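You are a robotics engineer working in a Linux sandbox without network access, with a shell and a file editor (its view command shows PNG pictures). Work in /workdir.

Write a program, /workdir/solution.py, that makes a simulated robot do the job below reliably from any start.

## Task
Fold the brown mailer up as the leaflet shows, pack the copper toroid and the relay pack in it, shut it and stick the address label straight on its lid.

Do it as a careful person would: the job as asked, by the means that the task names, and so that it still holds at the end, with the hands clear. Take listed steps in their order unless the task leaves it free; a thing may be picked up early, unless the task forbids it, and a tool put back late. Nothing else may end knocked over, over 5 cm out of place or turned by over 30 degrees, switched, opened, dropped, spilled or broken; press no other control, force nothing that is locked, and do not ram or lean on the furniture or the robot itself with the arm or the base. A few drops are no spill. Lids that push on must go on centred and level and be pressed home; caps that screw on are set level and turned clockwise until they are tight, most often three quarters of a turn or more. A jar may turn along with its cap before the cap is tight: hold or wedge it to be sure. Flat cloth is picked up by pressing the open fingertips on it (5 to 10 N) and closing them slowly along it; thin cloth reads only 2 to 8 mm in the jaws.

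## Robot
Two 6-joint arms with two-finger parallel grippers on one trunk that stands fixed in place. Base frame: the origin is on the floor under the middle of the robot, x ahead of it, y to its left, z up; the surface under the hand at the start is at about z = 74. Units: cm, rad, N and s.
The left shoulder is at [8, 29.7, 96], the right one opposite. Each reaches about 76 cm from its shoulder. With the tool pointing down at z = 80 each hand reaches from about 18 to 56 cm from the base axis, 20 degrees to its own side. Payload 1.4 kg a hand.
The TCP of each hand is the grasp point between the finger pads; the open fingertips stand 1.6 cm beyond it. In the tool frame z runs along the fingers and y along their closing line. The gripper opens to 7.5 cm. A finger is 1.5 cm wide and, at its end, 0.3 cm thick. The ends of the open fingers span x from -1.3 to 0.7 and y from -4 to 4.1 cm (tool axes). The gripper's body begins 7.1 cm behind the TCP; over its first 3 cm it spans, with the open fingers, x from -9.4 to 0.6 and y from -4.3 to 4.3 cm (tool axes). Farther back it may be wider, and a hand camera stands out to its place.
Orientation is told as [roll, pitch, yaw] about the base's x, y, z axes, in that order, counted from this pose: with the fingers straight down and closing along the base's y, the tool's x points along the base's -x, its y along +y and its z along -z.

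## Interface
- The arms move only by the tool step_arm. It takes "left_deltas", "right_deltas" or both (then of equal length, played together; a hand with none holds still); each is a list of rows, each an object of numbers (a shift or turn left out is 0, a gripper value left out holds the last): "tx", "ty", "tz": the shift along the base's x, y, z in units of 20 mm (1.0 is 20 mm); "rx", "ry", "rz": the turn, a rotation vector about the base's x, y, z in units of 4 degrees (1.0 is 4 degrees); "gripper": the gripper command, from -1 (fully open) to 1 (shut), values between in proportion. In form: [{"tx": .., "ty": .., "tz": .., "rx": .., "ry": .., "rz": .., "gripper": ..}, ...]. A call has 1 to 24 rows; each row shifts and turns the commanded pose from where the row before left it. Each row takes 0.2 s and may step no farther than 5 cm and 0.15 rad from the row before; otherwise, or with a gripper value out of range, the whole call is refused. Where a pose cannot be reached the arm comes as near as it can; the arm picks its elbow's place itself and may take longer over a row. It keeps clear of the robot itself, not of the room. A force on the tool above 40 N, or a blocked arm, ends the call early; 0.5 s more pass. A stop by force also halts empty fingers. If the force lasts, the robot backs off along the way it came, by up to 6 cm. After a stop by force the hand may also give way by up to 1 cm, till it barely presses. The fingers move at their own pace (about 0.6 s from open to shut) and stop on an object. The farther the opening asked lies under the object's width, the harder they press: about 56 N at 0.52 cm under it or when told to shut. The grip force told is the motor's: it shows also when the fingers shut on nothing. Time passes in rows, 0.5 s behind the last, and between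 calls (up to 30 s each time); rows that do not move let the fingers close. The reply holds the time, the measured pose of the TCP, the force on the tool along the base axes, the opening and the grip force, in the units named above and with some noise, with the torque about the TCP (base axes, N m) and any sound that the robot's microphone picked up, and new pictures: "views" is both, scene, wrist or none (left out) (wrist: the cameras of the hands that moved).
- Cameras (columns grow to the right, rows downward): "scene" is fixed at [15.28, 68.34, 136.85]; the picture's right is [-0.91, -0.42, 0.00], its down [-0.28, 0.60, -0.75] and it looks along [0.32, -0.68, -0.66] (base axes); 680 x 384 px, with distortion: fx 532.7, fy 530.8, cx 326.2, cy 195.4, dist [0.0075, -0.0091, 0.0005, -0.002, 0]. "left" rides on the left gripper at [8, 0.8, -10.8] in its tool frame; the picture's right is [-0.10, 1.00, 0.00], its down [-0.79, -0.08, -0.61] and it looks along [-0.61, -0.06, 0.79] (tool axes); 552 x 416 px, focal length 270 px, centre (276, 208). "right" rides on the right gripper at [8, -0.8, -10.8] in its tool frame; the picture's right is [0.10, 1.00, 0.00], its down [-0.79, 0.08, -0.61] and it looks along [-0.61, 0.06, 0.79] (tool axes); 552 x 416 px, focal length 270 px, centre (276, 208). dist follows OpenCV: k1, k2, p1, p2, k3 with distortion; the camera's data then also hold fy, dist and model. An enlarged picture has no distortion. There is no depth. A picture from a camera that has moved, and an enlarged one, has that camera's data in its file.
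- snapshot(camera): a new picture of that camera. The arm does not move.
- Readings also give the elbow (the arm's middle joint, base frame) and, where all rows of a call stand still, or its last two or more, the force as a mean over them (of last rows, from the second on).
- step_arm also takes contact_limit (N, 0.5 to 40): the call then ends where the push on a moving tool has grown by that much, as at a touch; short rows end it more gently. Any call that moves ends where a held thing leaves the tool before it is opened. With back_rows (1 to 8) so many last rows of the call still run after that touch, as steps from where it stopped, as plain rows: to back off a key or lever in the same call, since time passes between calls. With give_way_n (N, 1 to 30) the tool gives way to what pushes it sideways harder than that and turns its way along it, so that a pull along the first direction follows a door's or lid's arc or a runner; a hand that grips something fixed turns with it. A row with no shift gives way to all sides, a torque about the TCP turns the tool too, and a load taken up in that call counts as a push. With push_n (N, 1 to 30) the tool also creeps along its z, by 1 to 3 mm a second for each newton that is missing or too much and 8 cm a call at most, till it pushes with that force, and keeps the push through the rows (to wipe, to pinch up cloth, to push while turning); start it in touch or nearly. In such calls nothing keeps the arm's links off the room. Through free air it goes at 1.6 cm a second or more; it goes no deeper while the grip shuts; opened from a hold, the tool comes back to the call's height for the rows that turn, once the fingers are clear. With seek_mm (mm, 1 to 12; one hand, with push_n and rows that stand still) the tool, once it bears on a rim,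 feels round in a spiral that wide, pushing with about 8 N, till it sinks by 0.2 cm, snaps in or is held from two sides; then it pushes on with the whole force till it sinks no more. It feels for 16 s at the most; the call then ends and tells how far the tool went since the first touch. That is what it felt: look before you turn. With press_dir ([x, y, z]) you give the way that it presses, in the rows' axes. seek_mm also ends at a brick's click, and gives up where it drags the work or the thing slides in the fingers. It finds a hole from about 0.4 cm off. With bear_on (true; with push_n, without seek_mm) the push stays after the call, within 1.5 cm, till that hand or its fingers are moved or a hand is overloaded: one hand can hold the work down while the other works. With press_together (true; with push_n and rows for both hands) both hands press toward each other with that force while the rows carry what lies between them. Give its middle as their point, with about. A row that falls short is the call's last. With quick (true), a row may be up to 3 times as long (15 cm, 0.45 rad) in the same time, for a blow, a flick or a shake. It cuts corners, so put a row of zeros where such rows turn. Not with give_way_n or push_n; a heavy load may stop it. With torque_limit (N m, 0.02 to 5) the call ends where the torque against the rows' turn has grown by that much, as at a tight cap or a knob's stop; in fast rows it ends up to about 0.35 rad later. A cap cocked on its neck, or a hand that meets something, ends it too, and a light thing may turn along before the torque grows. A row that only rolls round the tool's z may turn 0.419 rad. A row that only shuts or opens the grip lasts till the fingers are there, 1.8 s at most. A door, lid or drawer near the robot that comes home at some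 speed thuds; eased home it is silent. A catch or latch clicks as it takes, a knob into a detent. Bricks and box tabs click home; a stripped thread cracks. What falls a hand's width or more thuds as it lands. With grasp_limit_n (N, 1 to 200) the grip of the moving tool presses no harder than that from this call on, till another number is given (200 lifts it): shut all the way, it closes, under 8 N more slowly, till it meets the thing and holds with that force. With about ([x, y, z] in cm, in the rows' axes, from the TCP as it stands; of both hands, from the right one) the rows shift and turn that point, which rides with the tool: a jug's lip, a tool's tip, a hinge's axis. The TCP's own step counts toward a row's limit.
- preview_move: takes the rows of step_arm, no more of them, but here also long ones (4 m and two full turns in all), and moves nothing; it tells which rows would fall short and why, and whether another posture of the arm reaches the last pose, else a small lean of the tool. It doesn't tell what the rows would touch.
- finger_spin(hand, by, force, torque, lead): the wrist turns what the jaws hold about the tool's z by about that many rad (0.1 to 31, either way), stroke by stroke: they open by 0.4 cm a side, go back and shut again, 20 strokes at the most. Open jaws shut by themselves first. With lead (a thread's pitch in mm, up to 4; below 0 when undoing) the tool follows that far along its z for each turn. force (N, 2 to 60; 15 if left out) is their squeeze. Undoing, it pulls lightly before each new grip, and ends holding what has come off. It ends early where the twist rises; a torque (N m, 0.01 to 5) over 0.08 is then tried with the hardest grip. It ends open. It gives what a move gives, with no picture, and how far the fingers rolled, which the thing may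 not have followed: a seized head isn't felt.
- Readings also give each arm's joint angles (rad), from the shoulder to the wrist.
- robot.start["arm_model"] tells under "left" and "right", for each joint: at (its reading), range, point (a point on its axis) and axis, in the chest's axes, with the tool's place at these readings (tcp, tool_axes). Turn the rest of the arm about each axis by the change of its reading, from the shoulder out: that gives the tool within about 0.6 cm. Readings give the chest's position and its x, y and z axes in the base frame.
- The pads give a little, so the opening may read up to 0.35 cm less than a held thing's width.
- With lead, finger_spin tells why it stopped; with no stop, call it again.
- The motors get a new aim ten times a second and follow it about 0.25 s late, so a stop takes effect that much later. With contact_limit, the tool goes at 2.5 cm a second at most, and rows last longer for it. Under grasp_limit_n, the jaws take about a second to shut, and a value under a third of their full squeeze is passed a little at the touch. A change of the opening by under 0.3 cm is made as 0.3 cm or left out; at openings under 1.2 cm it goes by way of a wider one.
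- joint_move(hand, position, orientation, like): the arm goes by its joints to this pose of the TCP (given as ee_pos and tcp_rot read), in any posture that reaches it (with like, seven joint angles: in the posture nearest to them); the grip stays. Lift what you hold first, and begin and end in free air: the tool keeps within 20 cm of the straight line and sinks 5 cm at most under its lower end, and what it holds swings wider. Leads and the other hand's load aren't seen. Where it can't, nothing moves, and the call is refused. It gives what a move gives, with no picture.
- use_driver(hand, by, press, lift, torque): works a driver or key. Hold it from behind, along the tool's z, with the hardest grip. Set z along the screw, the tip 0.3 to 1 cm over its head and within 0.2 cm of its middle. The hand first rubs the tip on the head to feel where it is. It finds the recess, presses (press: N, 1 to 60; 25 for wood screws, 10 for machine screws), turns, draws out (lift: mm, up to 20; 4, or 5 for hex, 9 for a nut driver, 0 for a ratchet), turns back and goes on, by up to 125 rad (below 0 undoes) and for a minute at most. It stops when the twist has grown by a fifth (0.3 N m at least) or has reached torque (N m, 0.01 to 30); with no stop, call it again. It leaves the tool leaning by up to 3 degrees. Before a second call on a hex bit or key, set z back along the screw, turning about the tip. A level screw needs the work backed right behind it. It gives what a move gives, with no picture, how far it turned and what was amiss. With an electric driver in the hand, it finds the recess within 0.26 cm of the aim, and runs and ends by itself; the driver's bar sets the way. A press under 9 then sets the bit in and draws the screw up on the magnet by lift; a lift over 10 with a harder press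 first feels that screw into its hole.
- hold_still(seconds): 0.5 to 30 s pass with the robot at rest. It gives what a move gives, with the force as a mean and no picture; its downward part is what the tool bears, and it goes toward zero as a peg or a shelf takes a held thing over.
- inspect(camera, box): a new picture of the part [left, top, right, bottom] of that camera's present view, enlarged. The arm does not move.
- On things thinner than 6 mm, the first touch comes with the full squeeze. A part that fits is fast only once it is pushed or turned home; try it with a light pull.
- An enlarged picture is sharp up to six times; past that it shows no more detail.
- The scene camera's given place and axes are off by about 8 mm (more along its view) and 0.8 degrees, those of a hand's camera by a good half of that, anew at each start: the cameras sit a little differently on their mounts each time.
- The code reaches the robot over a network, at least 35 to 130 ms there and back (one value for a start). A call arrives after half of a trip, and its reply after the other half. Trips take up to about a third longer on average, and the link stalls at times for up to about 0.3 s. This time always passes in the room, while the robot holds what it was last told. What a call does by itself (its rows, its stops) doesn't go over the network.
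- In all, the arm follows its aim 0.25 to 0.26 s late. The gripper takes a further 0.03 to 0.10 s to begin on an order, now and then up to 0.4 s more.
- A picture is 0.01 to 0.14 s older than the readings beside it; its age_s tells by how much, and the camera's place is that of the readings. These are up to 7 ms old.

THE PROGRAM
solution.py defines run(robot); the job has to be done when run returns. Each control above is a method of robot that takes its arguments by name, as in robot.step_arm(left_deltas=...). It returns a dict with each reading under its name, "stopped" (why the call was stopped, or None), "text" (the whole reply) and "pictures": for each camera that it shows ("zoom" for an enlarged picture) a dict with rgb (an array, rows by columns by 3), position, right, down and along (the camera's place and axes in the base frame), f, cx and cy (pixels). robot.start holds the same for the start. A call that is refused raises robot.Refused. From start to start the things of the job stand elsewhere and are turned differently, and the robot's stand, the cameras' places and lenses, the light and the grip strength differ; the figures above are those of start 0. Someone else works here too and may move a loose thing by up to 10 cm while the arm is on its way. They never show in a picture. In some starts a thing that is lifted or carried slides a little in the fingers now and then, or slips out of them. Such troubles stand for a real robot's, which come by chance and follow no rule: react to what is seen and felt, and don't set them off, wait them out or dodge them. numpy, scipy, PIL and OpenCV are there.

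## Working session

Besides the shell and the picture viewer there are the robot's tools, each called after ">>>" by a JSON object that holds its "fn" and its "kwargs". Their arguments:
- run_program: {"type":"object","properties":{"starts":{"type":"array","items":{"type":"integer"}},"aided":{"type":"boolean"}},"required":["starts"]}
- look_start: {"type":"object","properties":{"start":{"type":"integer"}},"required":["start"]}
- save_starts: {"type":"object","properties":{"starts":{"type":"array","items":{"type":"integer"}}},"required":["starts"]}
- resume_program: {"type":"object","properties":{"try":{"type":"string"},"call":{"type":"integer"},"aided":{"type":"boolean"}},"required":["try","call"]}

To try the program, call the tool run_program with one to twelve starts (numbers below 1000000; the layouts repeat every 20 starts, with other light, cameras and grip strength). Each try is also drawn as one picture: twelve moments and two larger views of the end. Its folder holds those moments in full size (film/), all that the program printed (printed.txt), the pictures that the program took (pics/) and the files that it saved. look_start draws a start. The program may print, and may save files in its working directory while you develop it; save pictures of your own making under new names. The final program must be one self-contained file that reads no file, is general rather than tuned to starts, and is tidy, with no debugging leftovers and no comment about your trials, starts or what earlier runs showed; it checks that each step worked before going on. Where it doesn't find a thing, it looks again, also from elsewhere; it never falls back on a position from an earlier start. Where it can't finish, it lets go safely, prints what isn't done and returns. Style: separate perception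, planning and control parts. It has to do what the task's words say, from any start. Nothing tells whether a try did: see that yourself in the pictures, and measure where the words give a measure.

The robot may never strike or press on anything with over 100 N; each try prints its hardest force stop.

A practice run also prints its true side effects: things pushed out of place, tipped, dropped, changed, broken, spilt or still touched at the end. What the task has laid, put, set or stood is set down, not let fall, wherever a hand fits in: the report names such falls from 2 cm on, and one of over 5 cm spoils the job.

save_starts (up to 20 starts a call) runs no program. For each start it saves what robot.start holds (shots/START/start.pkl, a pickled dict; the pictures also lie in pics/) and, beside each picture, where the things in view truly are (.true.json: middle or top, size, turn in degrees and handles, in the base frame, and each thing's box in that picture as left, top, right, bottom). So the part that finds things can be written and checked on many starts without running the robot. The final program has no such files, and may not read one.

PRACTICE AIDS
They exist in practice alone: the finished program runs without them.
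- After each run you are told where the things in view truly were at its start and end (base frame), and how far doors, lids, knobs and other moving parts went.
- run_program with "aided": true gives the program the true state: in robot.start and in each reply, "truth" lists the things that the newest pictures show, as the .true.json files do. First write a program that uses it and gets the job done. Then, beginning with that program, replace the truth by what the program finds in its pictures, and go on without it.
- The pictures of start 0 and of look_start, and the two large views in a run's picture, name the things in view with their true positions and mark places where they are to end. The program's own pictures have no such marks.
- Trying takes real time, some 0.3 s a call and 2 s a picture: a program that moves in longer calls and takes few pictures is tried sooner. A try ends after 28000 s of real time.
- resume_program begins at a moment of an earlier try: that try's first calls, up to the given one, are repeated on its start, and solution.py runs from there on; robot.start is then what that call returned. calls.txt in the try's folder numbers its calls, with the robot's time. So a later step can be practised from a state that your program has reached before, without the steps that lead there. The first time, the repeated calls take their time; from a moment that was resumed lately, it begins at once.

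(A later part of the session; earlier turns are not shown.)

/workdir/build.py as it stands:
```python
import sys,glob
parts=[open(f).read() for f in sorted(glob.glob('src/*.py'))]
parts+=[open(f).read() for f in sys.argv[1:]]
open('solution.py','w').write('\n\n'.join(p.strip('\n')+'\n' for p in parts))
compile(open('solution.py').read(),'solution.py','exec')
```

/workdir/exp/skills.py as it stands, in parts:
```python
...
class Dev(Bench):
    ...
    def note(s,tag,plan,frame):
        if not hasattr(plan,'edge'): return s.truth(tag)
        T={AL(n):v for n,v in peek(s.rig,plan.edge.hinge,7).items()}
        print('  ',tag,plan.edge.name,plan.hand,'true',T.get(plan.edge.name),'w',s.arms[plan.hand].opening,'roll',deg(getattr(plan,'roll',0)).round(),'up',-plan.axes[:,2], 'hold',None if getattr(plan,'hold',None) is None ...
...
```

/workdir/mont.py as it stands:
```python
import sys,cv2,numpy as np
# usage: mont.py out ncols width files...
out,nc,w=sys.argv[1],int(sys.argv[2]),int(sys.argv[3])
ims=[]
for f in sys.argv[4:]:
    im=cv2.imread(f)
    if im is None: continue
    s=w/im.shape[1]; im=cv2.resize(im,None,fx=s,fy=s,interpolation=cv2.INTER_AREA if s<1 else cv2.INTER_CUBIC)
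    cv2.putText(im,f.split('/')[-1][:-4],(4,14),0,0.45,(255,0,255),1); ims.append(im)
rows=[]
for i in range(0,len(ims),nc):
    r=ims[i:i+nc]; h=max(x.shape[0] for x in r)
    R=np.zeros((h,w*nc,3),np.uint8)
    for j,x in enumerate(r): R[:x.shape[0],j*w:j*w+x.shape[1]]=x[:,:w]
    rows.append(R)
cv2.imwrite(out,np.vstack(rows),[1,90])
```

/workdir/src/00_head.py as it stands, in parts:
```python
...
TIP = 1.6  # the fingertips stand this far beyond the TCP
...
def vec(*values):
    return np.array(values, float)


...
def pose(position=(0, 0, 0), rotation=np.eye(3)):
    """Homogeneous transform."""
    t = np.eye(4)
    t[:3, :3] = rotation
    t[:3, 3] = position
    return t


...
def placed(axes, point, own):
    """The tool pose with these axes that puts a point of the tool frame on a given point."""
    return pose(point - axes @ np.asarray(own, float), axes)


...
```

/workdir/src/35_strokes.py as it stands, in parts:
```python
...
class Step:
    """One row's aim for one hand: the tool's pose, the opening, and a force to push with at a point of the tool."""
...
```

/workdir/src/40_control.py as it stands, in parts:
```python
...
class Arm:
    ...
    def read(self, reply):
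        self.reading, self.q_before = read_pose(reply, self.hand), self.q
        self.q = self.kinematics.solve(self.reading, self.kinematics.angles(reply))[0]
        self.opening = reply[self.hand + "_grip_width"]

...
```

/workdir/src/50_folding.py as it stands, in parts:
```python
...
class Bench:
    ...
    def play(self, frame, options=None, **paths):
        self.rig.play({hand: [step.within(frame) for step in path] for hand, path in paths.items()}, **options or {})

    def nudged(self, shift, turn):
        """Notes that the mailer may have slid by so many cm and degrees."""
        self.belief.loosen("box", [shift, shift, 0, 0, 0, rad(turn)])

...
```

```bash
cd /workdir; cat src/50_folding.py exp/dev.py exp/skills.py; cat exp/e44.py; cat exp/e42.py exp/e43.py; cat last.sh
```

```text
# ---------------------------------------------------------------- control: working on the card


class Bench:
    """Both hands at work on the mailer."""

    def __init__(self, rig):
        self.rig, self.belief, self.room, self.arms = rig, rig.belief, rig.room, rig.arms
        self.holding = {}

    def play(self, frame, options=None, **paths):
        self.rig.play({hand: [step.within(frame) for step in path] for hand, path in paths.items()}, **options or {})

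    def nudged(self, shift, turn):
        """Notes that the mailer may have slid by so many cm and degrees."""
        self.belief.loosen("box", [shift, shift, 0, 0, 0, rad(turn)])

    def look(self, *hands):
        for hand in hands:
            self.belief.hand_moved(hand)
        return fit_mailer(self.belief, [self.rig.picture(hand) for hand in hands], (20, 12, 8, 5, 3, 3))

    def choose(self, ways, name):
        frame = self.belief.box
        card = standing_card(frame, [self.belief.angles], family(name))
        plan = next((way for way in ways if way.fits(self.room, frame, card)), None)
        if plan is None:
            raise Trouble(f"no room to fold the {name}")
        return plan

    def drag(self, goal):
        """Slides the blank to a new place."""
        start, card = self.belief.box, standing_card(np.eye(4), [self.belief.angles])
        plan = next((way for way in drags(start, goal, self.belief.angles) if way.fits(self.room, card)), None)
        if plan is None:
            raise Trouble("no room to slide the mailer")
        at = lambda hand, share: plan.tool(hand, plan.holds[hand], share)
        self.rig.travel(dict.fromkeys(HANDS, 0), **{hand: raised(plan.holds[hand], 1.5) for hand in HANDS})
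        ways = {hand: at(hand, 1)[:3, 3] - at(hand, 0)[:3, 3] for hand in HANDS}
        count = math.ceil(max(np.linalg.norm(way) for way in ways.values()) / 0.9)
        pulls = {hand: 3 * way / max(np.linalg.norm(way), 1) - Z * plan.PRESS for hand, way in ways.items()}
        self.rig.play({hand: touch_down(plan.holds[hand], plan.PRESS) + [
            Step(at(hand, (i + 1) / count), force=pulls[hand]) for i in range(count)] for hand in HANDS})
        lags = lambda: {hand: (apply(at(hand, 1), [0, 0, TIP]) - self.tip(hand, np.eye(4))) * [1, 1, 0] for hand in HANDS}
        pulls = {hand: pulls[hand] + 2 * lag for hand, lag in lags().items()}
        self.rig.play({hand: [Step(at(hand, 1), force=pulls[hand])] * 2 for hand in HANDS})
        lag = np.mean(list(lags().values()), 0)
        self.let_go(*HANDS)
        self.belief.mean[self.belief.part["box"][[0, 1, 5]]] = [*(goal[:2, 3] - lag[:2]), math.atan2(goal[1, 0], goal[0, 0])]
        self.nudged(0.6, 3)
        self.look(*HANDS)

    def tip(self, hand, frame, own=(0, 0, TIP)):
        """Where a point of the tool is, in the mailer's frame."""
        return apply(inv(frame) @ self.arms[hand].tool, own)

    def stand_on(self, plan, frame, start, at):
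        """Touches down gently; returns the press to ask for so that the force read comes to the plan's."""
        gentle = plan.PRESS - 7
        self.play(frame, **{plan.hand: touch_down(start, gentle, at)})
        return float(np.clip(plan.PRESS + gentle - self.rig.reply[plan.hand + "_wrist_force"][2], gentle, plan.PRESS + 2))

    def catch_edge(self, plan, frame):
        """Levels the two fingertips by trial until shutting them catches a flat edge; returns the tool's pose."""
        hand, tilt = plan.hand, rad(-0.7)
        self.rig.go(speed=1, **{hand: frame @ raised(plan.start(0, tilt), 0.7)})
        self.rig.settle(hand, within=0.06)
        press = self.stand_on(plan, frame, plan.start(0, tilt), plan.middle)
        opened = self.tip(hand, frame)
        for _ in range(8):
            step = lambda width: Step(plan.start(0, tilt), width, -Z * press, plan.middle)
            self.play(frame, dict(grasp_limit_n=13), **{hand: [step(6.0)] * 5})
            drift = (self.tip(hand, frame) - opened) @ plan.edge.out
            print('   tilt %.1f w %.2f f %.1f drift %.2f' % (deg(tilt), self.arms[hand].opening, self.rig.reply[hand + '_finger_force'], drift), self.rig.reply[hand + '_wrist_force'],
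                  self.tip(hand, frame, plan.catching)[2].round(2), self.tip(hand, frame, plan.standing)[2].round(2))
            if self.arms[hand].opening > 6.55:
                break
            tilt += rad(0.6 if drift > 0 else -0.9)
            self.play(frame, **{hand: [step(OPEN)] * 2})
        return plan.start(0, tilt), press

    def pinch(self, plan):
        """Raises a panel's edge with one hand."""
        hand, name, other = plan.hand, plan.edge.name, OTHER[plan.hand]
        self.rig.travel({hand: OPEN}, **{hand: self.belief.box @ raised(plan.start(0), 3.5), other: rest_pose(other)})
        self.look(hand)
        frame, angle = self.belief.box, max(slope(self.belief.angles, name), 0)
        rolls = np.linspace(0, plan.roll, math.ceil(plan.roll / rad(2.5)) + 1)
        if angle < rad(4):
            start, press = self.catch_edge(plan, frame)
            path = plan.rolling(start, rolls[1:], press + 2)
        else:
            start = plan.start(angle, rad(0.7))
            self.rig.go(speed=1, **{hand: frame @ raised(start, 0.7)})
            press = self.stand_on(plan, frame, start, plan.standing)
            path = plan.rolling(start, [0, 0, 0], press) + plan.rolling(start, rolls, press + 2)
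        self.play(frame, dict(grasp_limit_n=13), **{hand: path})
        self.note("rolled", plan, frame)
        self.open_pinch(hand, frame, path[-1])
        self.belief.expect(name, deg(self.belief.angles[name]) + 8, 8)
        self.look(hand)

    def fold_over(self, plan, end, dwell=0):
        """Pushes a raised panel over to an angle, so that its crease takes a set."""
        hand, holder, edge, frame = plan.hand, OTHER[plan.hand], plan.edge, self.belief.box
        start = self.belief.angles[edge.name]
        depth = min(plan.DEPTH, edge.length * math.sin(start) - 0.4)
        self.rig.travel(dict.fromkeys(HANDS, 0), **{hand: frame @ plan.tool(start, -1.5, 1.0), holder: frame @ plan.hold.approach})
        path = [Step(plan.tool(start, depth * k, beyond)) for k, beyond in ((0, 0.9), (1, 0.9), (1, 0.7), (1, 0.4), (1, 0.1))]
        path += [Step(plan.tool(start, depth), force=-edge.out * push) for push in (1.5, 3)]
        self.play(frame, **{hand: path, holder: plan.hold.taking()})
        self.holding[holder] = (frame, plan.hold)
        angles = np.r_[np.arange(deg(start) + 5, 55, 5), np.arange(max(60, deg(start) + 5), end, 9), end]
        extra = 0.0
        for part in np.split(angles, np.searchsorted(angles, [65, 100, 130])):
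            path = [Step(plan.tool(rad(a), depth), force=edge.direction(rad(a + 90)) * edge.moment / (edge.length - depth)
                         - edge.out * (np.interp(a, [30, 70], [3, 0]) + extra * math.sin(rad(a))) - Z * np.interp(a, [140, 175], [0, 5]))
                    for a in part]
            if path:
                self.play(frame, **{hand: path})
                lag = self.tip(hand, frame, plan.corner) - apply(path[-1].target, plan.corner)
                extra += 1.5 * (lag @ edge.out) * (part[-1] > 80)
                print('   at', part[-1], 'lag', lag @ edge.out, lag[2], {AB(AL(n)): v for n, v in peek(self.rig, edge.hinge, 12).items() if abs(v) > 1.5})
        if dwell:
            self.rig.robot.hold_still(seconds=dwell)
        self.note("folded", plan, frame)
        path = [Step(plan.tool(rad(a), depth)) for a in np.arange(end - 14, 75, -14)]
        self.play(frame, **{hand: path + [Step(pose(edge.out * 0.5 * k + Z * 0.9 * k) @ path[-1].target) for k in (1, 2, 3)]})
        self.nudged(0.2, 1)
        self.belief.expect(edge.name, 0.56 * end, 7)

    def take_hold(self, holder, hold, widths=None, **goals):
        """Brings the holding hand to its hold, unless it is there already; the other hand goes to its goal."""
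        widths = dict(widths or {})
        there = holder in self.holding and gap(self.holding[holder][1].tool, hold.tool)[0] < 0.1
        self.release(*goals, *[] if there else [holder])
        if not there:
            widths[holder], goals[holder] = hold.width, self.belief.box @ hold.approach
        if goals:
            self.rig.travel(widths, **goals)
        if not there:
            self.look(*goals)
            self.play(self.belief.box, **{holder: hold.taking()})
            self.holding[holder] = (self.belief.box, hold)

    def release(self, *hands):
        """Takes these hands off the mailer, if they hold it."""
        held = {hand: self.holding.pop(hand) for hand in hands if hand in self.holding}
        if held:
            self.rig.play({hand: [step.within(frame) for step in hold.leaving()] for hand, (frame, hold) in held.items()})

    def reach_in(self, plan):
        first = plan.stages[0]
        self.play(self.belief.box, **{plan.hand: [Step(plan.drawn_back(first, share)) for share in (0.75, 0.5, 0.3, 0.15, 0, 0)]})

    def push(self, plan, dwell=0):
        first = plan.stages[0]
        self.take_hold(OTHER[plan.hand], plan.hold, {plan.hand: first.width}, **{plan.hand: self.belief.box @ plan.drawn_back(first)})
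        self.reach_in(plan)
        self.sweep(plan)
        self.come_back(plan, dwell)

    def roll(self, side):
        """Raises a side wall, rolls its strip over the ears and presses the tab home."""
        plan, holder, s = self.choose(roll_pushes(side, self.belief.angles), side + " outer"), OTHER[side], SIDES[side]
        axes, grip = plan.stages[0].axes, plan.hold
        under = lambda out, height=0.0: placed(axes, vec(s * (19.2 + out), -2.2, 0.95 + height), tip_corner(axes, -Z))
        self.take_hold(holder, grip, {side: 0}, **{side: self.belief.box @ under(3.5, 2)})
        frame = self.belief.box
        self.play(frame, **{holder: [Step(grip.at(grip.start, rad(tilt))) for tilt in (3, 7, 11, 15, 18, 18)],
                            side: [Step(under(3.5, height)) for height in (1.5, 1, 0.6, 0.3, 0.1, 0)]})
        self.rig.settle(side, within=0.15, tries=2)
        self.play(frame, **{side: [Step(under(out)) for out in (2.6, 1.7, 0.8, 0)]})
        self.note("under", plan, frame)
        lowering = [Step(grip.at(grip.start + (rad(89) - grip.start) * k, rad(18) * (1 - k))) for k in (0.2, 0.4, 0.6, 0.8, 1)]
        self.play(frame, **{holder: lowering + [Step(grip.tool, force=grip.force)],
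                            side: [plan.step(stage) for stage in plan.between(*plan.stages[:2], 0.7)]})
        self.sweep(plan, 1, feedback=False)
        astride = placed(plan.stages[-1].axes, vec(s * 8.4, 0, 1.5), (0, 0, TIP))
        self.play(frame, **{side: [Step(astride, width) for width in (1.7, 1.7, 0.6, 0.6, 0.6, 0.6, 3, 3, 3)]
                                  + [Step(astride @ pose(-Z * back)) for back in (1, 3, 5, 7)]})
        self.nudged(0.3, 1)
        for name, angle in ((" outer", 90), (" top", 78), (" inner", 101), (" front ear", 89.5), (" back ear", 89.5)):
            self.belief.expect(side + name, angle, 1)
        self.belief.expect("front", 88, 3)
        self.look(side)
        ridge = Press(plan.stages[-1].axes, vec(s * 8.4, 0, HEIGHT + 0.2), 12)
        self.play(self.belief.box, **{side: [Step(ridge.approach, 0)] * 3})
        self.rig.settle(side, within=0.12, tries=2)
        self.play(self.belief.box, **{side: ridge.taking()})
        print("heard", self.rig.reply.get("heard"))
        self.play(self.belief.box, **{side: ridge.leaving()})
        self.release(holder)
        for name in (" top", " inner"):
            self.belief.expect(side + name, 90, 1)

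    def get_under_lid(self, pinch, push):
        """One hand lifts the flat back wall a little by its ear, and the other slips a finger under the tuck."""
        self.rig.travel({pinch.hand: OPEN, push.hand: 0}, **{pinch.hand: self.belief.box @ raised(pinch.start(0), 3.5),
                                                             push.hand: self.belief.box @ push.drawn_back(push.stages[0])})
        self.look(*HANDS)
        frame = self.belief.box
        start, press = self.catch_edge(pinch, frame)
        path = pinch.rolling(start, rad([0, 2, 4, 6, 8]), press + 2)
        self.play(frame, dict(grasp_limit_n=13), **{pinch.hand: path})
        self.reach_in(push)
        held = self.arms[pinch.hand].opening > 6.3
        self.note("under", push, frame)
        self.open_pinch(pinch.hand, frame, path[-1])
        return held

    def open_pinch(self, hand, frame, last):
        self.play(frame, dict(grasp_limit_n=200), **{hand: [Step(last.target, OPEN, last.force * k, last.at) for k in (1, 1, 0.5, 0)]
                                                     + [Step(raised(last.target, z)) for z in (0.5, 1.5, 3)]})
        self.nudged(0.4, 2)

    def sweep(self, plan, first=0, feedback=True):
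        """Carries out a push from one of its stages on; the holding hand stays down."""
        hand, frame = plan.hand, self.belief.box
        more = 0.0
        for a, b in zip(plan.stages[first:], plan.stages[first + 1:]):
            stages = plan.between(a, b)
            for _ in range(3):
                path = [plan.step(stage, more) for stage in stages]
                self.play(frame, **{hand: path})
                lag = apply(path[-1].target, plan.tip(b)) - self.tip(hand, frame, plan.tip(b))
                more, stages = np.clip(more + 1.2 * feedback * lag @ plan.normal(b), -1, 5), [b]
                if abs(lag @ plan.normal(b)) < 0.45 or not feedback:
                    break
            print('   at', [round(a) for a in b.angles.values()], 'lag', lag, 'more %.1f' % more, {AB(AL(n)): v for n, v in peek(self.rig, (0, 3, 3), 16).items() if abs(v) > 1.5})

    def come_back(self, plan, dwell):
        """Lets the crease take its set, and follows the panel back."""
        hand, frame = plan.hand, self.belief.box
        if dwell:
            self.rig.robot.hold_still(seconds=dwell)
        self.note("pushed", plan, frame)
        stages = plan.stages[-1:] + plan.returns
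        self.play(frame, **{hand: [plan.step(stage) for a, b in zip(stages, stages[1:]) for stage in plan.between(a, b, 2.0)]
                                  + [Step(plan.drawn_back(stages[-1], share)) for share in (0.2, 0.5, 1)]})
        self.nudged(0.2, 1)
        for name, angle in stages[-1].angles.items():
            if abs(rad(angle) - self.belief.angles[name]) > rad(3):
                self.belief.expect(name, angle, 8)

    def let_go(self, *hands, height=3):
        goals = {hand: self.arms[hand].goal for hand in hands}
        self.rig.play({hand: [Step(goal, force=-Z * press) for press in (5, 0)] + [Step(raised(goal, z)) for z in (0.5, 1.5, height)]
                       for hand, goal in goals.items()})

    def crease(self, name, end, dwell=0):
        for _ in range(5):
            if self.belief.angles[name] > rad(16):
                break
            self.pinch(self.choose(pinches(name), name))
        else:
            raise Trouble(f"the {name} did not come up")
        plan = self.choose(folds(name), name)
        self.fold_over(plan, end, dwell)
        self.release(OTHER[plan.hand])
        self.look(*HANDS)

    def note(self, *_):
        pass
import pickle,time,os
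np.set_printoptions(precision=2,suppress=True,linewidth=200)
def down(p,yaw=0,pitch=0,roll=0):
    return pose(p,rot(Z*rad(yaw))@rot(Y*rad(pitch))@rot(X*rad(roll))@TOOL_DOWN)
class Spy:
    """counts calls, keeps the newest truth"""
    def __init__(s,robot,n=0): s.r=robot; s.n=n; s.start=robot.start; s.Refused=robot.Refused; s.truth={}; s.eat(robot.start)
    def eat(s,r):
        s.fresh={t['name'].replace('brown mailer ',''):t for t in (r.get('truth') or [])}; s.truth.update(s.fresh)
    def __getattr__(s,name):
        def f(**k):
            s.n+=1; r=getattr(s.r,name)(**k); s.eat(r)
            for l in r['text'].split('\n'):
                if name not in('inspect','snapshot') and l.strip() and not l.startswith(('time','left_','right_','chest','truth','picture','stops so far','left joints','right joints')): print('   [%d] %s'%(s.n,l[:260]))
            return r
        return f
def state_of(rig):
    return dict(n=rig.robot.n,mean=rig.belief.mean,cov=rig.belief.cov,start=rig.first,arms={h:{k:v for k,v in a.__dict__.items() if k not in('belief','kinematics')} for h,a in rig.arms.items()},extra=getattr(rig,'extra',{}))
def checkpoint(rig,name):
    pickle.dump(state_of(rig),open(name+'.pkl','wb')); print('CHECKPOINT',name,'call',rig.robot.n)
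def make_rig(robot,path=None):
    if path is None:
        rig=Rig(Spy(robot)); rig.first={k:v for k,v in robot.start.items()}; return rig
    st=pickle.load(open('/workdir/runs/'+path+'.pkl','rb')); spy=Spy(robot,st['n']); spy.start=st['start']
    rig=Rig(spy); rig.first=st['start']; rig.belief.mean=st['mean']; rig.belief.cov=st['cov']; rig.extra=st['extra']
    for h,a in rig.arms.items(): a.__dict__.update(st['arms'][h])
    return rig
def overlay(rig,p,name):
    im=cv2.cvtColor(p.rgb,cv2.COLOR_RGB2BGR).copy(); poses=OUTLINE.placed(rig.belief)[0]
    for t,(_,_,_,c) in zip(poses,PANELS.values()):
        cv2.polylines(im,[(p.project(apply(t,c))*16).astype('i4')],True,(0,255,0),1,cv2.LINE_AA,4)
    cv2.imwrite(name+'.png',im)
def true_box(rig):
    m=rig.robot.truth['brown mailer']; return pose(m['centre'][:2]+[74],rot(Z*rad(m['yaw'])))
SHOT=[0]
def shot(rig,tag='',at=(0,3,3),r=17,hands=()):
    if 'sc' not in rig.__dict__: rig.sc=rig.wrap_picture(rig.first['pictures']['scene'],'scene')
    c=apply(rig.belief.box,at); u=rig.sc.project(c); w=r*rig.sc.f/np.linalg.norm(c-rig.sc.pose[:3,3]); S=rig.sc.size
    p=rig.picture('scene',[max(0,u[0]-w*1.4),max(0,u[1]-w*.8),min(S[0],u[0]+w*1.4),min(S[1],u[1]+w*.8)])
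    SHOT[0]+=1; cv2.imwrite('s%02d_%s.png'%(SHOT[0],tag),p.rgb[...,::-1]); fr=dict(rig.robot.fresh)
    for h in hands:
        q=rig.picture(h); cv2.imwrite('s%02d_%s_%s.png'%(SHOT[0],tag,h),q.rgb[...,::-1]); fr.update(rig.robot.fresh)
    m=fr.get('brown mailer',{}); ab=lambda n:''.join(w[0] for w in n.split()) if n not in('lid',) else n
    print(SHOT[0],tag,m.get('centre'),m.get('yaw'),m.get('tilt'),' '.join('%s=%d'%(ab(n),t['now']) for n,t in sorted(fr.items()) if 'now' in t and abs(t['now'])>.6))
    return p
def terr(rig,h):
    a=rig.arms[h]; return np.r_[a.tool[:3,3]-a.goal[:3,3],deg(rotvec(a.tool[:3,:3]@a.goal[:3,:3].T))]
def calibrate_dev(rig):
    m=rig.robot.truth['brown mailer']; c=np.array(m['centre']); rig.belief.set_flat(c,rad(m['yaw']),.1)
    rig.go(left=down([32,40,96]),right=down([32,-40,96]))
    for h,s in SIDES.items():
        arm=rig.arms[h]; rig.go(**{h:down([36,-s*30,92])})
        p=rig.picture(h,[166,135,386,235]); mt=find_fingertips(p,arm.nominal_mount); print(h,'mount shift',(mt@inv(arm.nominal_mount))[:3,3]); arm.mount=mt
        for d,yaw,pitch,roll in [([5,-10,14],0,0,0),([3,-4,10],50,-25,0),([0,0,10],-20,-25,20),([0,-4,9],30,0,-25),([3,-9,8],80,-10,0),([3,0,8],0,-20,0)]:
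            rig.go(**{h:down(c+[d[0],s*d[1],d[2]],s*yaw,pitch,s*roll)},rest=2); rig.belief.hand_moved(h)
            e=terr(rig,h); p=rig.picture(h); t0=arm.tool; n=fit_mailer(rig.belief,[p]); print(h,n,'track',e,'innov',arm.tool[:3,3]-t0[:3,3],deg(gap(arm.tool,t0)[1]).round(2))
        overlay(rig,p,'cal_'+h); rig.go(**{h:down([32,-s*35,94])})
    p=rig.picture('scene'); print('scene',fit_mailer(rig.belief,[p],(10,6,4,3,3))); overlay(rig,p,'cal_scene'); print(rig.belief.mean[rig.belief.part['box']])

def tp(rig,p,yaw=0,pitch=0,roll=0,at=(0,0,TIP),M=None):
    """tool pose with its point `at` on box-frame point p; yaw 0 = camera toward the front wall; pitch<0: points toward -x_tool side; """
    M=rig.belief.box if M is None else M
    R=M[:3,:3]@rot(Z*rad(90))@down(0,yaw,pitch,roll)[:3,:3]
    return pose(apply(M,p)-R@np.array(at,float),R)
def tipin(rig,h,at=(0,0,TIP),M=None):
    return apply(inv(rig.belief.box if M is None else M)@rig.arms[h].tool,at)

def peek(rig,at=(0,0,2),r=12):
    """true angles only"""
    if 'sc' not in rig.__dict__: rig.sc=rig.wrap_picture(rig.first['pictures']['scene'],'scene')
    c=apply(rig.belief.box,at); u=rig.sc.project(c); w=r*rig.sc.f/np.linalg.norm(c-rig.sc.pose[:3,3]); S=rig.sc.size
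    rig.robot.inspect(camera='scene',box=[int(v) for v in (max(0,u[0]-w*1.4),max(0,u[1]-w*.8),min(S[0],u[0]+w*1.4),min(S[1],u[1]+w*.8))])
    return {n:t['now'] for n,t in rig.robot.fresh.items() if 'now' in t}
AL=lambda n:n.replace(' wall top',' top').replace(' lid wing',' wing').replace(' wall','').replace(' flap','')
AB=lambda n:''.join(w[0] for w in n.replace('wing','g').split()) if ' ' in n else n
class Dev(Bench):
    cheat=True
    def look(s,*hands,tag='look'):
        rig=s.rig; pics=[]; fr={}
        for h in hands:
            rig.belief.hand_moved(h); pics.append(rig.picture(h)); fr.update(rig.robot.fresh)
        SHOT[0]+=1
        pickle.dump(dict(pics=[{k:v for k,v in p.__dict__.items() if k not in('smooth','warmth')} for p in pics],mean=rig.belief.mean,cov=rig.belief.cov,truth=fr),open('k%02d_%s.pkl'%(SHOT[0],tag),'wb'))
        T={AL(n):t['now'] for n,t in fr.items() if 'now' in t}
        if s.cheat:
            m=fr.get('brown mailer'); i=rig.belief.part['box']; b=rig.belief.mean[i]
            if m and (np.linalg.norm(b[:2]-m['centre'][:2])>.6 or abs(wrap(b[5]-rad(m['yaw'])))>rad(3)):
                print('   CHEAT box',b[:2],deg(b[5]).round(1)); rig.belief.mean[i[[0,1,5]]]=[*m['centre'][:2],rad(m['yaw'])]
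            for n,v in T.items():
                if n in HINGES and abs(v-deg(rig.belief.angles[n]))>1: rig.belief.expect(n,v,1)
        n=fit_mailer(rig.belief,pics,(20,12,8,5,3,3))
        for p in pics: overlay(rig,p,'s%02d_%s_%s'%(SHOT[0],tag,p.source))
        m=fr.get('brown mailer',{}); b=rig.belief.mean[rig.belief.part['box']]; A=rig.belief.angles
        print(SHOT[0],tag,'n',n,'box %.2f %.2f %.1f'%(b[0],b[1],deg(b[5])),'true',m.get('centre'),m.get('yaw'),m.get('tilt'),' '.join('%s=%d/%d'%(AB(n),v,deg(A.get(n,9))) for n,v in sorted(T.items()) if abs(v)>.6 or abs(A.get(n,9))>.02),'t',rig.reply['time'])
        return n
    def truth(s,tag='',at=(0,3,3),r=17,hands=()):
        rig=s.rig; shot(rig,tag,at,r,hands); T={AL(n):t['now'] for n,t in rig.robot.fresh.items() if 'now' in t}
        for n,v in T.items():
            if n in HINGES and abs(v-deg(rig.belief.angles[n]))>1: rig.belief.expect(n,v,1)
        return T
    def note(s,tag,plan,frame):
        if not hasattr(plan,'edge'): return s.truth(tag)
        T={AL(n):v for n,v in peek(s.rig,plan.edge.hinge,7).items()}
        print('  ',tag,plan.edge.name,plan.hand,'true',T.get(plan.edge.name),'w',s.arms[plan.hand].opening,'roll',deg(getattr(plan,'roll',0)).round(),'up',-plan.axes[:,2], 'hold',None if getattr(plan,'hold',None) is None else apply(plan.hold.tool,[0,0,TIP]))
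def moved(b,x,y,yaw): b.drag(pose((x,y,74),rot(Z*rad(yaw))))
def raise_(b,name):
    for _ in range(5):
        if b.belief.angles[name]>rad(16): return
        b.pinch(b.choose(pinches(name),name))
def run(robot):
    rig=make_rig(robot,'070_start14/moved'); b=Dev(rig); A=lambda:rig.belief.angles
    for side in ('right','left'):
        b.roll(side); b.look(*HANDS); checkpoint(rig,side+'_rolled')
def grip_pose(s,wall,slant=28,u=5.0,h=2.6):
    flat=placed(aimed(-Y+s*X*math.tan(rad(slant)),s*X),vec(s*u,-4.55-h,CARD/2),(0,0,TIP))
    return panel_poses({'front':rad(wall)})['front']@flat
def run(robot):
    rig=make_rig(robot,'070_start14/moved'); b=Dev(rig); A=lambda:rig.belief.angles
    side='right'; n=side+' inner'; H=OTHER[side]; s=SIDES[H]; F=rig.belief.box
    plan=next(roll_pushes(side,A())); w0=deg(A()['front'])
    first=Stage(plan.stages[0].angles,plan.stages[0].spot,plan.stages[0].axes); under=placed(first.axes,vec(19.2*SIDES[side],-2.2,.8),tip_corner(first.axes,-Z))
    rig.travel({H:4,side:0},**{H:F@grip_pose(s,w0)@pose(-Z*5),side:F@pose(X*-s*3.5+Z*2)@under}); b.look(*HANDS); F=rig.belief.box
    b.play(F,**{H:[Step(grip_pose(s,w0)@pose(-Z*k)) for k in (4,2.5,1.2,0,0)]+[Step(grip_pose(s,w0),0)]*4})
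    print('w',rig.arms[H].opening,rig.reply[H+'_finger_force'],rig.reply[H+'_wrist_force'])
    b.play(F,**{H:[Step(raised(grip_pose(s,w0+(88-w0)*k),3.0*k)) for k in (.25,.5,.75,1,1)]}); shot(rig,'lifted',(8,0,4),14,(side,))
    for ks in ((3.5,3.5),(2.5,1.8),(1.2,.6,0)):
        rig.play({side:[Step(F@pose(X*-s*k)@under) for k in ks]}); print('tip',b.tip(side,F),rig.reply[side+'_wrist_force'])
    shot(rig,'under',(8,0,4),14,(side,))
    path=[plan.step(x) for x in plan.between(plan.stages[0].toward(plan.stages[1],.3),plan.stages[1],.7)]
    b.play(F,**{H:[Step(raised(grip_pose(s,88),z)) for z in (2.2,1.4,.6,0)]+[Step(grip_pose(s,88),force=-Z*6)],side:path}); shot(rig,'down',(8,0,4),14,(side,))
    for a,c in zip(plan.stages[1:],plan.stages[2:]):
        path=[plan.step(s) for s in plan.between(a,c,.7)]; b.play(F,**{side:path})
        print(vec(*c.angles.values()),'lag',apply(path[-1].target,plan.tip(c))-b.tip(side,F,plan.tip(c)),'w',rig.arms[side].opening); shot(rig,'r',(8,0,4),9,(side,))
    last=path[-1]; checkpoint(rig,'curled')
    tool=placed(c.axes,vec(8.5,0,1.3),(0,0,TIP))
    b.play(F,**{side:[Step(tool,0)]*4}); print('w',rig.arms[side].opening,rig.reply[side+'_finger_force']); shot(rig,'squeezed',(8,0,4),9,(side,))
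    b.play(F,**{side:[Step(tool,3)]*3+[Step(tool@pose(-Z*k)) for k in (1,3,5,7,8)]}); shot(rig,'open',(8,0,4),9,(side,))
    s=SIDES[H]; b.play(F,**{H:[Step(grip_pose(s,88))]+[Step(grip_pose(s,88),4)]*3+[Step(grip_pose(s,88)@pose(-Z*k)) for k in (1,3,5,7)]})
    b.look(*HANDS); checkpoint(rig,'rolled')
def grip_pose(s,wall,slant=28,u=5.0,h=2.6):
    flat=placed(aimed(-Y+s*X*math.tan(rad(slant)),s*X),vec(s*u,-4.55-h,CARD/2),(0,0,TIP))
    return panel_poses({'front':rad(wall)})['front']@flat
def run(robot):
    rig=make_rig(robot,'073_start14/curled'); b=Dev(rig); A=lambda:rig.belief.angles; side='right'; F=rig.belief.box; H='left'; s=-1
    ax=(inv(F)@rig.arms[side].goal)[:3,:3]
    tool=placed(ax,vec(8.3,0,1.3),(0,0,TIP))
    def rep(t): print('w',rig.arms[side].opening,rig.reply[side+'_finger_force'],rig.reply[side+'_wrist_force'],'tip',b.tip(side,F),[k for k in rig.reply if not k.startswith(('left','right'))]); shot(rig,t,(8,0,4),7,(side,))
    for w in (1.7,1.3,0.95,0.6):
        b.play(F,**{side:[Step(tool,w)]*3}); rep('sq')
    print(rig.reply['text'][:1500])
    b.play(F,**{side:[Step(tool,3)]*3+[Step(tool@pose(-Z*k)) for k in (1,3,5,7,8)]}); rep('open')
    F=pose((40,-.8,74),rot(Z*rad(-88)))
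    top=placed(ax,vec(8.35,0,5.8),tip_corner(ax,-Z))
    b.play(F,**{side:[Step(raised(top,2),0)]*4+[Step(raised(top,1))]*2}); rig.settle(side)
    for f in (5,12,20):
        b.play(F,**{side:[Step(top,0,-Z*f)]*3}); rep('press%d'%f)
    b.play(F,**{side:[Step(raised(top,z)) for z in (0,1,3,5)]}); rep('up')
d=$(ls -d runs/* | tail -1); echo $d; cut -c1-${1:-260} $d/printed.txt
```

```bash
cd /workdir; ./last.sh 220; echo; cut -c1-220 runs/073_start14/printed.txt; ls runs/076_start14
```

```text
runs/076_start14
1 look n 140 box 39.59 -1.27 -89.2 true [39.8, -1.2, 74.2] -89.0 0 back=64/63 front=71/71 lbe=87/87 lfe=86/86 lt=0/1 rfe=89/89 t 345.6
2 under [39.6, -0.6, 75.5] -89.0 15 bw=65 fw=75 lbe=87 lfe=86 lwt=0 rbe=89 rfe=89 row=1
   at [40, 22, 10] lag [-0.15  0.33  0.21] more 0.0 {'ri': 11.7, 'lfe': 86.7, 'front': 89.6, 'rt': 34.6, 'ro': 27.7, 'lbe': 87.4, 'rfe': 89.4, 'rbe': 89.0, 'back': 65.4}
   at [65, 22, 10] lag [-0.42  0.46  0.51] more 0.0 {'ri': 7.9, 'lfe': 86.7, 'front': 89.6, 'rt': 28.6, 'ro': 55.9, 'rfe': 89.4, 'lbe': 87.4, 'rbe': 89.0, 'back': 65.4}
   at [88, 24, 10] lag [-0.24  0.33  0.23] more 0.0 {'ri': 6.1, 'lfe': 86.7, 'rt': 25.2, 'front': 89.6, 'ro': 84.8, 'rfe': 89.4, 'rbe': 89.0, 'lbe': 87.4, 'back': 65.4}
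   at [92, 48, 12] lag [-0.16  0.21  0.33] more 0.0 {'ri': 11.7, 'rt': 51.3, 'lfe': 86.7, 'front': 89.6, 'ro': 90.5, 'rfe': 90.4, 'rbe': 90.1, 'lbe': 87.4, 'back': 65.4}
   at [91, 76, 12] lag [ 0.28  0.06 -0.01] more 0.0 {'rt': 79.8, 'ri': 11.3, 'lfe': 86.7, 'ro': 89.2, 'front': 89.6, 'rfe': 89.6, 'rbe': 89.2, 'lbe': 87.4, 'back': 65.4}
   at [90, 96, 20] lag [-0.29  0.07  0.12] more 0.0 {'rt': 97.8, 'ri': 28.1, 'ro': 88.0, 'rfe': 89.2, 'lfe': 86.7, 'front': 89.6, 'rbe': 89.2, 'lbe': 87.4, 'back': 65.4}
   at [90, 96, 48] lag [-0.17 -0.1  -0.1 ] more 0.0 {'ro': 88.7, 'ri': 53.3, 'rt': 98.3, 'rfe': 89.3, 'lfe': 86.7, 'rbe': 89.9, 'front': 89.6, 'lbe': 87.4, 'back': 65.4}
   at [90, 90, 70] lag [ 0.34 -0.09 -0.33] more 0.0 {'ri': 61.9, 'ro': 88.9, 'rfe': 89.3, 'rt': 98.2, 'lfe': 86.7, 'rbe': 89.8, 'front': 89.6, 'lbe': 87.4, 'back': 65.4}
   CHEAT box [39.59 -1.27] -89.2
3 look n 51 box 39.73 -0.81 -88.1 true [39.9, -0.7, 74.1] -88.0 0 back=65/64 front=89/89 lbe=87/87 lfe=86/86 lo=0/0 lt=0/1 rbe=89/89 rfe=88/88 ri=56/56 ro=50/49 rt=54/53 t 373.8
heard None
4 look n 153 box 39.69 -0.84 -88.4 true [39.9, -0.7, 74.1] -88.0 0 front=80/80 lbe=87/87 lfe=86/86 lo=0/0 rbe=89/89 rfe=88/88 ri=56/56 ro=48/48 rt=54/53 rg=-1/-1 t 383.3
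CHECKPOINT right_rolled call 256
Traceback (most recent call last):
  File "solution.py", line 1695, in run
    b.roll(side); b.look(*HANDS); checkpoint(rig,side+'_rolled')
    ~~~~~~^^^^^^
  File "solution.py", line 1477, in roll
    plan, holder, s = self.choose(roll_pushes(side, self.belief.angles), side + " outer"), OTHER[side], SIDES[side]
                      ~~~~~~~~~~~^^^^^^^^^^^^^^^^^^^^^^^^^^^^^^^^^^^^^^^^^^^^^^^^^^^^^^^^
  File "solution.py", line 1340, in choose
    raise Trouble(f"no room to fold the {name}")
<run_path>.Trouble: no room to fold the left outer

1 look n 130 box 39.57 -1.27 -89.1 true [39.8, -1.2, 74.2] -89.0 0 front=71/70 lbe=87/87 lfe=86/86 lt=0/1 rbe=89/88 rfe=89/89 t 345.4
w 0.2 58.7 [-3.1, 5.6, 1.2]
2 lifted [39.2, -1.1, 75.6] -89.0 17 bw=64 fw=71 lbe=87 lfe=86 lwt=0 rfe=89 row=1
tip [22.6  -1.71  0.67] [-2.9, 3.0, 1.4]
tip [21.1  -1.93  0.46] [4.9, -2.6, -3.8]
tip [19.53 -1.46  0.53] [5.2, -5.1, -4.9]
3 under [39.0, -0.7, 75.6] -89.0 16 bw=64 fw=73 lbe=87 lfe=86 lwt=0 rbe=89 rfe=89 row=1
4 down [40.0, -0.8, 74.1] -88.0 0 bw=65 fw=88 lbe=87 lfe=86 lwt=0 rbe=89 rfe=89 riw=5 row=10 rwt=6
[45.    5.99  3.99] lag [-0.33 -0.    0.04] w 0.0
5 r [40.0, -0.8, 74.1] -88.0 0 bw=65 fw=88 lbe=87 lfe=86 lwt=0 rbe=89 rfe=89 riw=14 row=24 rwt=25
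[68.    5.99  3.99] lag [-0.41  0.21  0.3 ] w 0.0
6 r [40.0, -0.8, 74.1] -88.0 0 fw=88 lbe=87 lfe=86 lwt=0 rbe=89 rfe=89 riw=10 rlw=-1 row=48 rwt=27
[92.    7.19  4.79] lag [-0.12  0.14 -0.06] w 0.0
7 r [40.0, -0.8, 74.1] -88.0 0 fw=88 lbe=87 lfe=86 lwt=0 rbe=89 rfe=89 riw=6 rlw=-1 row=82 rwt=20
[96. 33. 22.] lag [-0.02  0.11  0.02] w 2.96
8 r [40.0, -0.8, 74.1] -88.0 0 fw=88 lbe=87 lfe=86 lwt=0 rbe=90 rfe=90 riw=12 rlw=-1 row=90 rwt=48
[96. 51. 34.] lag [ 0.28 -0.13 -0.22] w 5.77
9 r [40.0, -0.8, 74.1] -88.0 0 bw=65 fw=88 lbe=87 lfe=86 rbe=89 rfe=89 riw=11 rlw=-1 row=89 rwt=77
[94. 69. 46.] lag [ 0.02 -0.12 -0.19] w 5.19
10 r [40.0, -0.8, 74.1] -88.0 0 bw=65 fw=88 lbe=87 lfe=86 rbe=89 rfe=89 riw=17 rlw=-1 row=87 rwt=98
[92. 87. 58.] lag [-0.09 -0.19 -0.25] w 3.8
11 r [40.0, -0.8, 74.1] -88.0 0 bw=65 fw=88 lbe=87 lfe=86 rbe=89 rfe=89 riw=49 rlw=-1 row=88 rwt=98
[90. 90. 75.] lag [ 0.37 -0.21 -0.76] w 2.23
12 r [40.0, -0.8, 74.1] -88.0 0 bw=65 fw=88 lbe=87 lfe=86 low=0 lwt=0 rbe=89 rfe=89 riw=66 row=89 rwt=94
CHECKPOINT curled call 260
w 0.84 57.3
13 squeezed [40.0, -0.8, 74.1] -88.0 0 bw=65 fw=88 lbe=87 lfe=86 low=0 lwt=0 rbe=89 rfe=89 riw=109 row=89 rwt=70
14 open [40.0, -0.8, 74.1] -88.0 0 bw=65 fw=88 lbe=87 lfe=86 low=0 lwt=0 rbe=89 rfe=89 riw=101 row=89 rwt=77
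   CHEAT box [39.57 -1.27] -89.1
15 look n 96 box 39.97 -0.80 -88.1 true [40.0, -0.8, 74.1] -88.0 0 front=88/86 lbe=87/87 lfe=86/86 lo=0/0 lt=0/1 rbe=89/88 rfe=89/89 ri=101/101 ro=89/87 rt=78/78 rg=-1/-1 t 380.1
CHECKPOINT rolled call 269
calls.txt
film
film.png
k01_look.pkl
k03_look.pkl
k04_look.pkl
pics
printed.txt
right_rolled.pkl
s01_look_left.png
s01_look_right.png
s02_under.png
s03_look_right.png
s04_look_left.png
s04_look_right.png
solution.py
```

```bash
cd /workdir; python3 - <<'E'
import re
s=open('src/50_folding.py').read()
old=s[s.index("        astride = placed(plan.stages[-1].axes"):s.index("        self.nudged(0.3, 1)\n        for name, angle in ((\" outer\"")]
new='''        astride = placed(plan.stages[-1].axes, vec(s * 8.4, 0, 1.3), (0, 0, TIP))
        self.play(frame, **{side: [Step(astride, 1.7)] * 2 + [Step(astride, 0)] * 4})
        print("squeezed", self.arms[side].opening)
        self.note("squeezed", plan, frame)
        self.play(frame, **{side: [Step(astride, 3)] * 3 + [Step(astride @ pose(-Z * back)) for back in (1, 3, 5, 7)]})
'''
s=s.replace(old,new)
open('src/50_folding.py','w').write(s)
E
python3 build.py exp/dev.py exp/skills.py exp/e44.py
```

```text
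(no output)
```

>>> {"fn": "resume_program", "kwargs": {"try": "070_start14", "call": 221, "aided": true}}

```text
start 14: the program ran to its end; ended at 429 s after 74 calls; force stops 0; side effects: none; picture: runs/077_start14/film.png
truly, at the start (base frame, cm): brown mailer middle [38.2, 2.4, 74.1], turned -85.0 degrees; copper toroid middle [48.5, 26.3, 74.8], turned 20.0 degrees; brown mailer inside top [38.6, 2.4, 74.3], turned -85.0 degrees; relay pack middle [32.5, 27.2, 74.8], turned -124.0 degrees; address label middle [57.9, -29.0, 81.6], turned -109.0 degrees; brown mailer left wall top middle [36.9, 17.1, 74.1], turned to -0.0 degrees (shut 90.0, open 0.0); brown mailer left inner wall middle [36.7, 20.1, 74.1], turned to -0.0 degrees (shut 90.0, open 0.0); brown mailer left outer wall middle [37.2, 14.0, 74.1], turned to -0.0 degrees (shut 90.0, open 0.0); brown mailer right front ear middle [32.0, -8.7, 74.1], turned to -0.0 degrees (shut 90.0, open 0.0); brown mailer left front ear middle [30.2, 12.1, 74.1], turned to -0.0 degrees (shut 90.0, open 0.0); brown mailer front wall middle [31.0, 1.7, 74.1], turned to 0.0 degrees (shut 90.0, open 0.0); brown mailer left back ear middle [44.5, 13.4, 74.1], turned to 0.0 degrees (shut 90.0, open 0.0); brown mailer right outer wall middle [39.3, -9.2, 74.1], turned to -0.0 degrees (shut 90.0, open 0.0); brown mailer right wall top middle [39.5, -12.4, 74.1], turned to -0.0 degrees (shut 90.0, open 0.0); brown mailer right inner wall middle [39.8, -15.4, 74.1], turned to -0.0 degrees (shut 90.0, open 0.0); brown mailer left lid wing middle [51.8, 13.3, 74.1], turned to 0.0 degrees (shut 90.0, open 0.0)
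truly, at the end (base frame, cm): brown mailer middle [40.5, -0.8, 74.1], turned -89.0 degrees; copper toroid middle [48.5, 26.3, 74.8], turned 20.0 degrees; brown mailer inside top [40.9, -0.8, 74.3], turned -89.0 degrees; relay pack middle [32.5, 27.2, 74.8], turned -124.0 degrees; address label middle [57.9, -29.0, 81.6], turned -109.0 degrees; brown mailer left wall top middle [40.4, 7.8, 79.9], turned to 70.1 degrees (shut 90.0, open 0.0); brown mailer right wall top middle [40.7, -9.3, 79.7], turned to 94.6 degrees (shut 90.0, open 0.0); brown mailer left inner wall middle [40.4, 7.3, 77.3], turned to 107.5 degrees (shut 90.0, open 0.0); brown mailer left outer wall middle [40.4, 8.1, 77.0], turned to 89.7 degrees (shut 90.0, open 0.0); brown mailer left back ear middle [44.2, 7.8, 77.4], turned to 89.3 degrees (shut 90.0, open 0.0); brown mailer left front ear middle [37.7, 7.7, 76.8], turned to 89.4 degrees (shut 90.0, open 0.0); brown mailer right inner wall middle [40.7, -8.9, 77.0], turned to 84.6 degrees (shut 90.0, open 0.0); brown mailer right outer wall middle [40.7, -9.6, 77.0], turned to 89.5 degrees (shut 90.0, open 0.0); brown mailer left lid wing middle [49.1, 9.1, 83.2], turned to 0.0 degrees (shut 90.0, open 0.0); brown mailer front wall middle [35.9, -0.8, 76.9], turned to 88.5 degrees (shut 90.0, open 0.0); brown mailer right back ear middle [44.6, -9.2, 77.4], turned to 89.1 degrees (shut 90.0, open 0.0)
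truly, parts that move: brown mailer left wall top turns from 90 (shut) to 0 (open) degrees: -0 at the start, -0 to 98.3 on the way, 70.1 at the end; brown mailer left inner wall turns from 90 (shut) to 0 (open) degrees: -0 at the start, -0.1 to 110.5 on the way, 107.5 at the end; brown mailer left outer wall turns from 90 (shut) to 0 (open) degrees: -0 at the start, -0 to 90.5 on the way, 89.7 at the end; brown mailer right front ear turns from 90 (shut) to 0 (open) degrees: -0 at the start, -0 to 90.2 on the way, 89.3 at the end; brown mailer left front ear turns from 90 (shut) to 0 (open) degrees: -0 at the start, -0 to 90.2 on the way, 89.4 at the end; brown mailer front wall turns from 90 (shut) to 0 (open) degrees: 0 at the start, 0 to 90.4 on the way, 88.5 at the end; brown mailer left back ear turns from 90 (shut) to 0 (open) degrees: 0 at the start, 0 to 90.1 on the way, 89.3 at the end; brown mailer right outer wall turns from 90 (shut) to 0 (open) degrees: -0 at the start, -0 to 90.5 on the way, 89.5 at the end
0.6, 74.2] -88.0 0 front=89/89 lbe=87/87 lfe=86/86 lo=0/0 rbe=89/89 rfe=89/89 ri=84/84 ro=89/87 rt=94/94 rg=-1/-1 t 384.8
CHECKPOINT right_rolled call 259
6 look n 113 box 39.59 -0.61 -88.2 true [39.8, -0.6, 74.2] -88.0 0 back=65/64 front=89/89 lo=0/0 lt=0/1 rbe=89/89 rfe=89/89 ri=84/84 ro=89/89 rt=94/94 rg=-1/-1 t 390.2
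7 under [39.7, -0.9, 75.6] -88.0 18 bw=65 fw=90 lfe=86 low=1 rbe=89 rfe=89 riw=84 row=89 rwt=94
   at [40, 22, 10] lag [0.11 0.41 0.33] more 0.0 {'li': 9.3, 'rfe': 89.3, 'front': 88.7, 'ri': 84.6, 'rt': 94.7, 'lt': 29.7, 'ro': 89.5, 'lo': 33.4, 'rbe': 89.2, 'lfe': 86.7, 'lbe': 87.4}
   at [65, 22, 10] lag [0.22 0.51 0.42] more 0.0 {'li': 6.6, 'rfe': 89.3, 'front': 88.7, 'lt': 24.5, 'ri': 84.6, 'rt': 94.7, 'ro': 89.5, 'lo': 62.2, 'lfe': 86.7, 'rbe': 89.2, 'lbe': 87.4}
   at [88, 24, 10] lag [0.06 0.15 0.25] more 0.0 {'li': 5.8, 'rfe': 89.3, 'lt': 23.2, 'front': 88.7, 'ri': 84.6, 'rt': 94.7, 'ro': 89.5, 'lo': 89.3, 'lfe': 89.3, 'lbe': 89.1, 'rbe': 89.2}
   at [92, 48, 12] lag [0.05 0.09 0.1 ] more 0.0 {'li': 12.2, 'lt': 51.7, 'rfe': 89.3, 'front': 88.7, 'ri': 84.6, 'rt': 94.7, 'ro': 89.5, 'lo': 90.5, 'lfe': 90.2, 'lbe': 90.1, 'rbe': 89.2}
   at [91, 76, 12] lag [-0.29 -0.04  0.02] more 0.0 {'li': 11.3, 'lt': 81.6, 'rfe': 89.3, 'lfe': 89.2, 'lo': 88.1, 'front': 88.7, 'ri': 84.6, 'rt': 94.7, 'ro': 89.5, 'lbe': 88.4, 'rbe': 89.2}
   at [90, 96, 20] lag [ 0.19 -0.02 -0.02] more 0.0 {'lt': 93.6, 'li': 27.4, 'lfe': 89.1, 'lo': 87.2, 'rfe': 89.3, 'front': 88.7, 'ri': 84.6, 'lbe': 88.0, 'rt': 94.7, 'ro': 89.5, 'rbe': 89.2}
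   at [90, 96, 48] lag [ 0.2  -0.02 -0.11] more 0.0 {'li': 49.2, 'lfe': 89.2, 'lo': 88.6, 'lt': 98.3, 'rfe': 89.3, 'front': 88.7, 'lbe': 89.4, 'ri': 84.6, 'rt': 94.7, 'ro': 89.5, 'rbe': 89.2}
   at [90, 90, 70] lag [ 0.07 -0.04 -0.31] more 0.0 {'li': 61.4, 'lfe': 89.3, 'lo': 89.2, 'lt': 98.3, 'rfe': 89.3, 'lbe': 90.0, 'front': 88.6, 'ri': 84.6, 'rt': 94.7, 'ro': 89.5, 'rbe': 89.2}
squeezed 0.84
8 squeezed [40.6, -0.8, 74.1] -89.0 0 fw=88 lbe=89 lfe=89 liw=110 low=90 lwt=69 rbe=89 rfe=89 riw=84 row=89 rwt=94
   CHEAT box [39.59 -0.61] -88.2
9 look n 42 box 40.46 -0.63 -89.8 true [40.5, -0.8, 74.2] -89.0 0 front=88/88 lbe=89/89 lfe=89/89 li=108/108 lo=89/89 lt=69/69 rbe=89/89 rfe=89/89 ri=84/84 ro=89/90 rt=94/94 t 419.8
heard None
10 look n 75 box 40.33 -0.53 -89.7 true [40.5, -0.8, 74.1] -89.0 0 front=88/86 lbe=89/89 lfe=89/89 li=107/107 lo=89/89 lt=70/70 rfe=89/89 ri=84/84 ro=89/90 rt=94/94 t 428.4
CHECKPOINT left_rolled call 295
```

```bash
cd /workdir; ./last.sh 200 | grep -v "^   at" | head -12; ls runs/077_start14 | tr '\n' ' '; python3 mont.py v/a.jpg 3 600 runs/077_start14/s04*right.png runs/077_start14/s09*left.png runs/077_start14/s10*left.png runs/077_start14/s10*right.png runs/077_start14/s08*.png runs/077_start14/film/*11*
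```

```text
runs/077_start14
1 look n 143 box 39.59 -1.27 -89.1 true [39.8, -1.2, 74.2] -89.0 0 back=64/63 front=71/70 lbe=87/87 lfe=86/87 lt=0/1 rfe=89/89 t 345.5
2 under [39.5, -0.6, 75.5] -89.0 15 bw=65 fw=75 lbe=87 lfe=86 lwt=0 rbe=89 rfe=89 row=2
squeezed 0.84
3 squeezed [39.8, -0.6, 74.1] -88.0 0 bw=65 fw=89 lbe=87 lfe=86 low=0 rbe=89 rfe=89 riw=105 rlw=-1 row=89 rwt=75
   CHEAT box [39.59 -1.27] -89.1
4 look n 42 box 39.70 -0.77 -87.7 true [39.8, -0.6, 74.1] -88.0 0 back=65/64 front=89/89 lbe=87/87 lfe=86/87 lo=0/0 lt=0/1 rbe=89/89 rfe=89/89 ri=99/99 ro=89/88 rt=80/80 t 375.3
   [253] heard: click
heard None
5 look n 96 box 39.57 -0.60 -88.4 true [39.8, -0.6, 74.2] -88.0 0 front=89/89 lbe=87/87 lfe=86/86 lo=0/0 rbe=89/89 rfe=89/89 ri=84/84 ro=89/87 rt=94/94 rg=-1/-1 t 384.8
CHECKPOINT right_rolled call 259
6 look n 113 box 39.59 -0.61 -88.2 true [39.8, -0.6, 74.2] -88.0 0 back=65/64 front=89/89 lo=0/0 lt=0/1 rbe=89/89 rfe=89/89 ri=84/84 ro=89/89 rt=94/94 rg=-1/-1 t 390.2
calls.txt film film.png k01_look.pkl k04_look.pkl k05_look.pkl k06_look.pkl k09_look.pkl k10_look.pkl left_rolled.pkl pics printed.txt right_rolled.pkl s01_look_left.png s01_look_right.png s02_under.png s03_squeezed.png s04_look_right.png s05_look_left.png s05_look_right.png s06_look_left.png s06_look_right.png s07_under.png s08_squeezed.png s09_look_left.png s10_look_left.png s10_look_right.png solution.py 
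```

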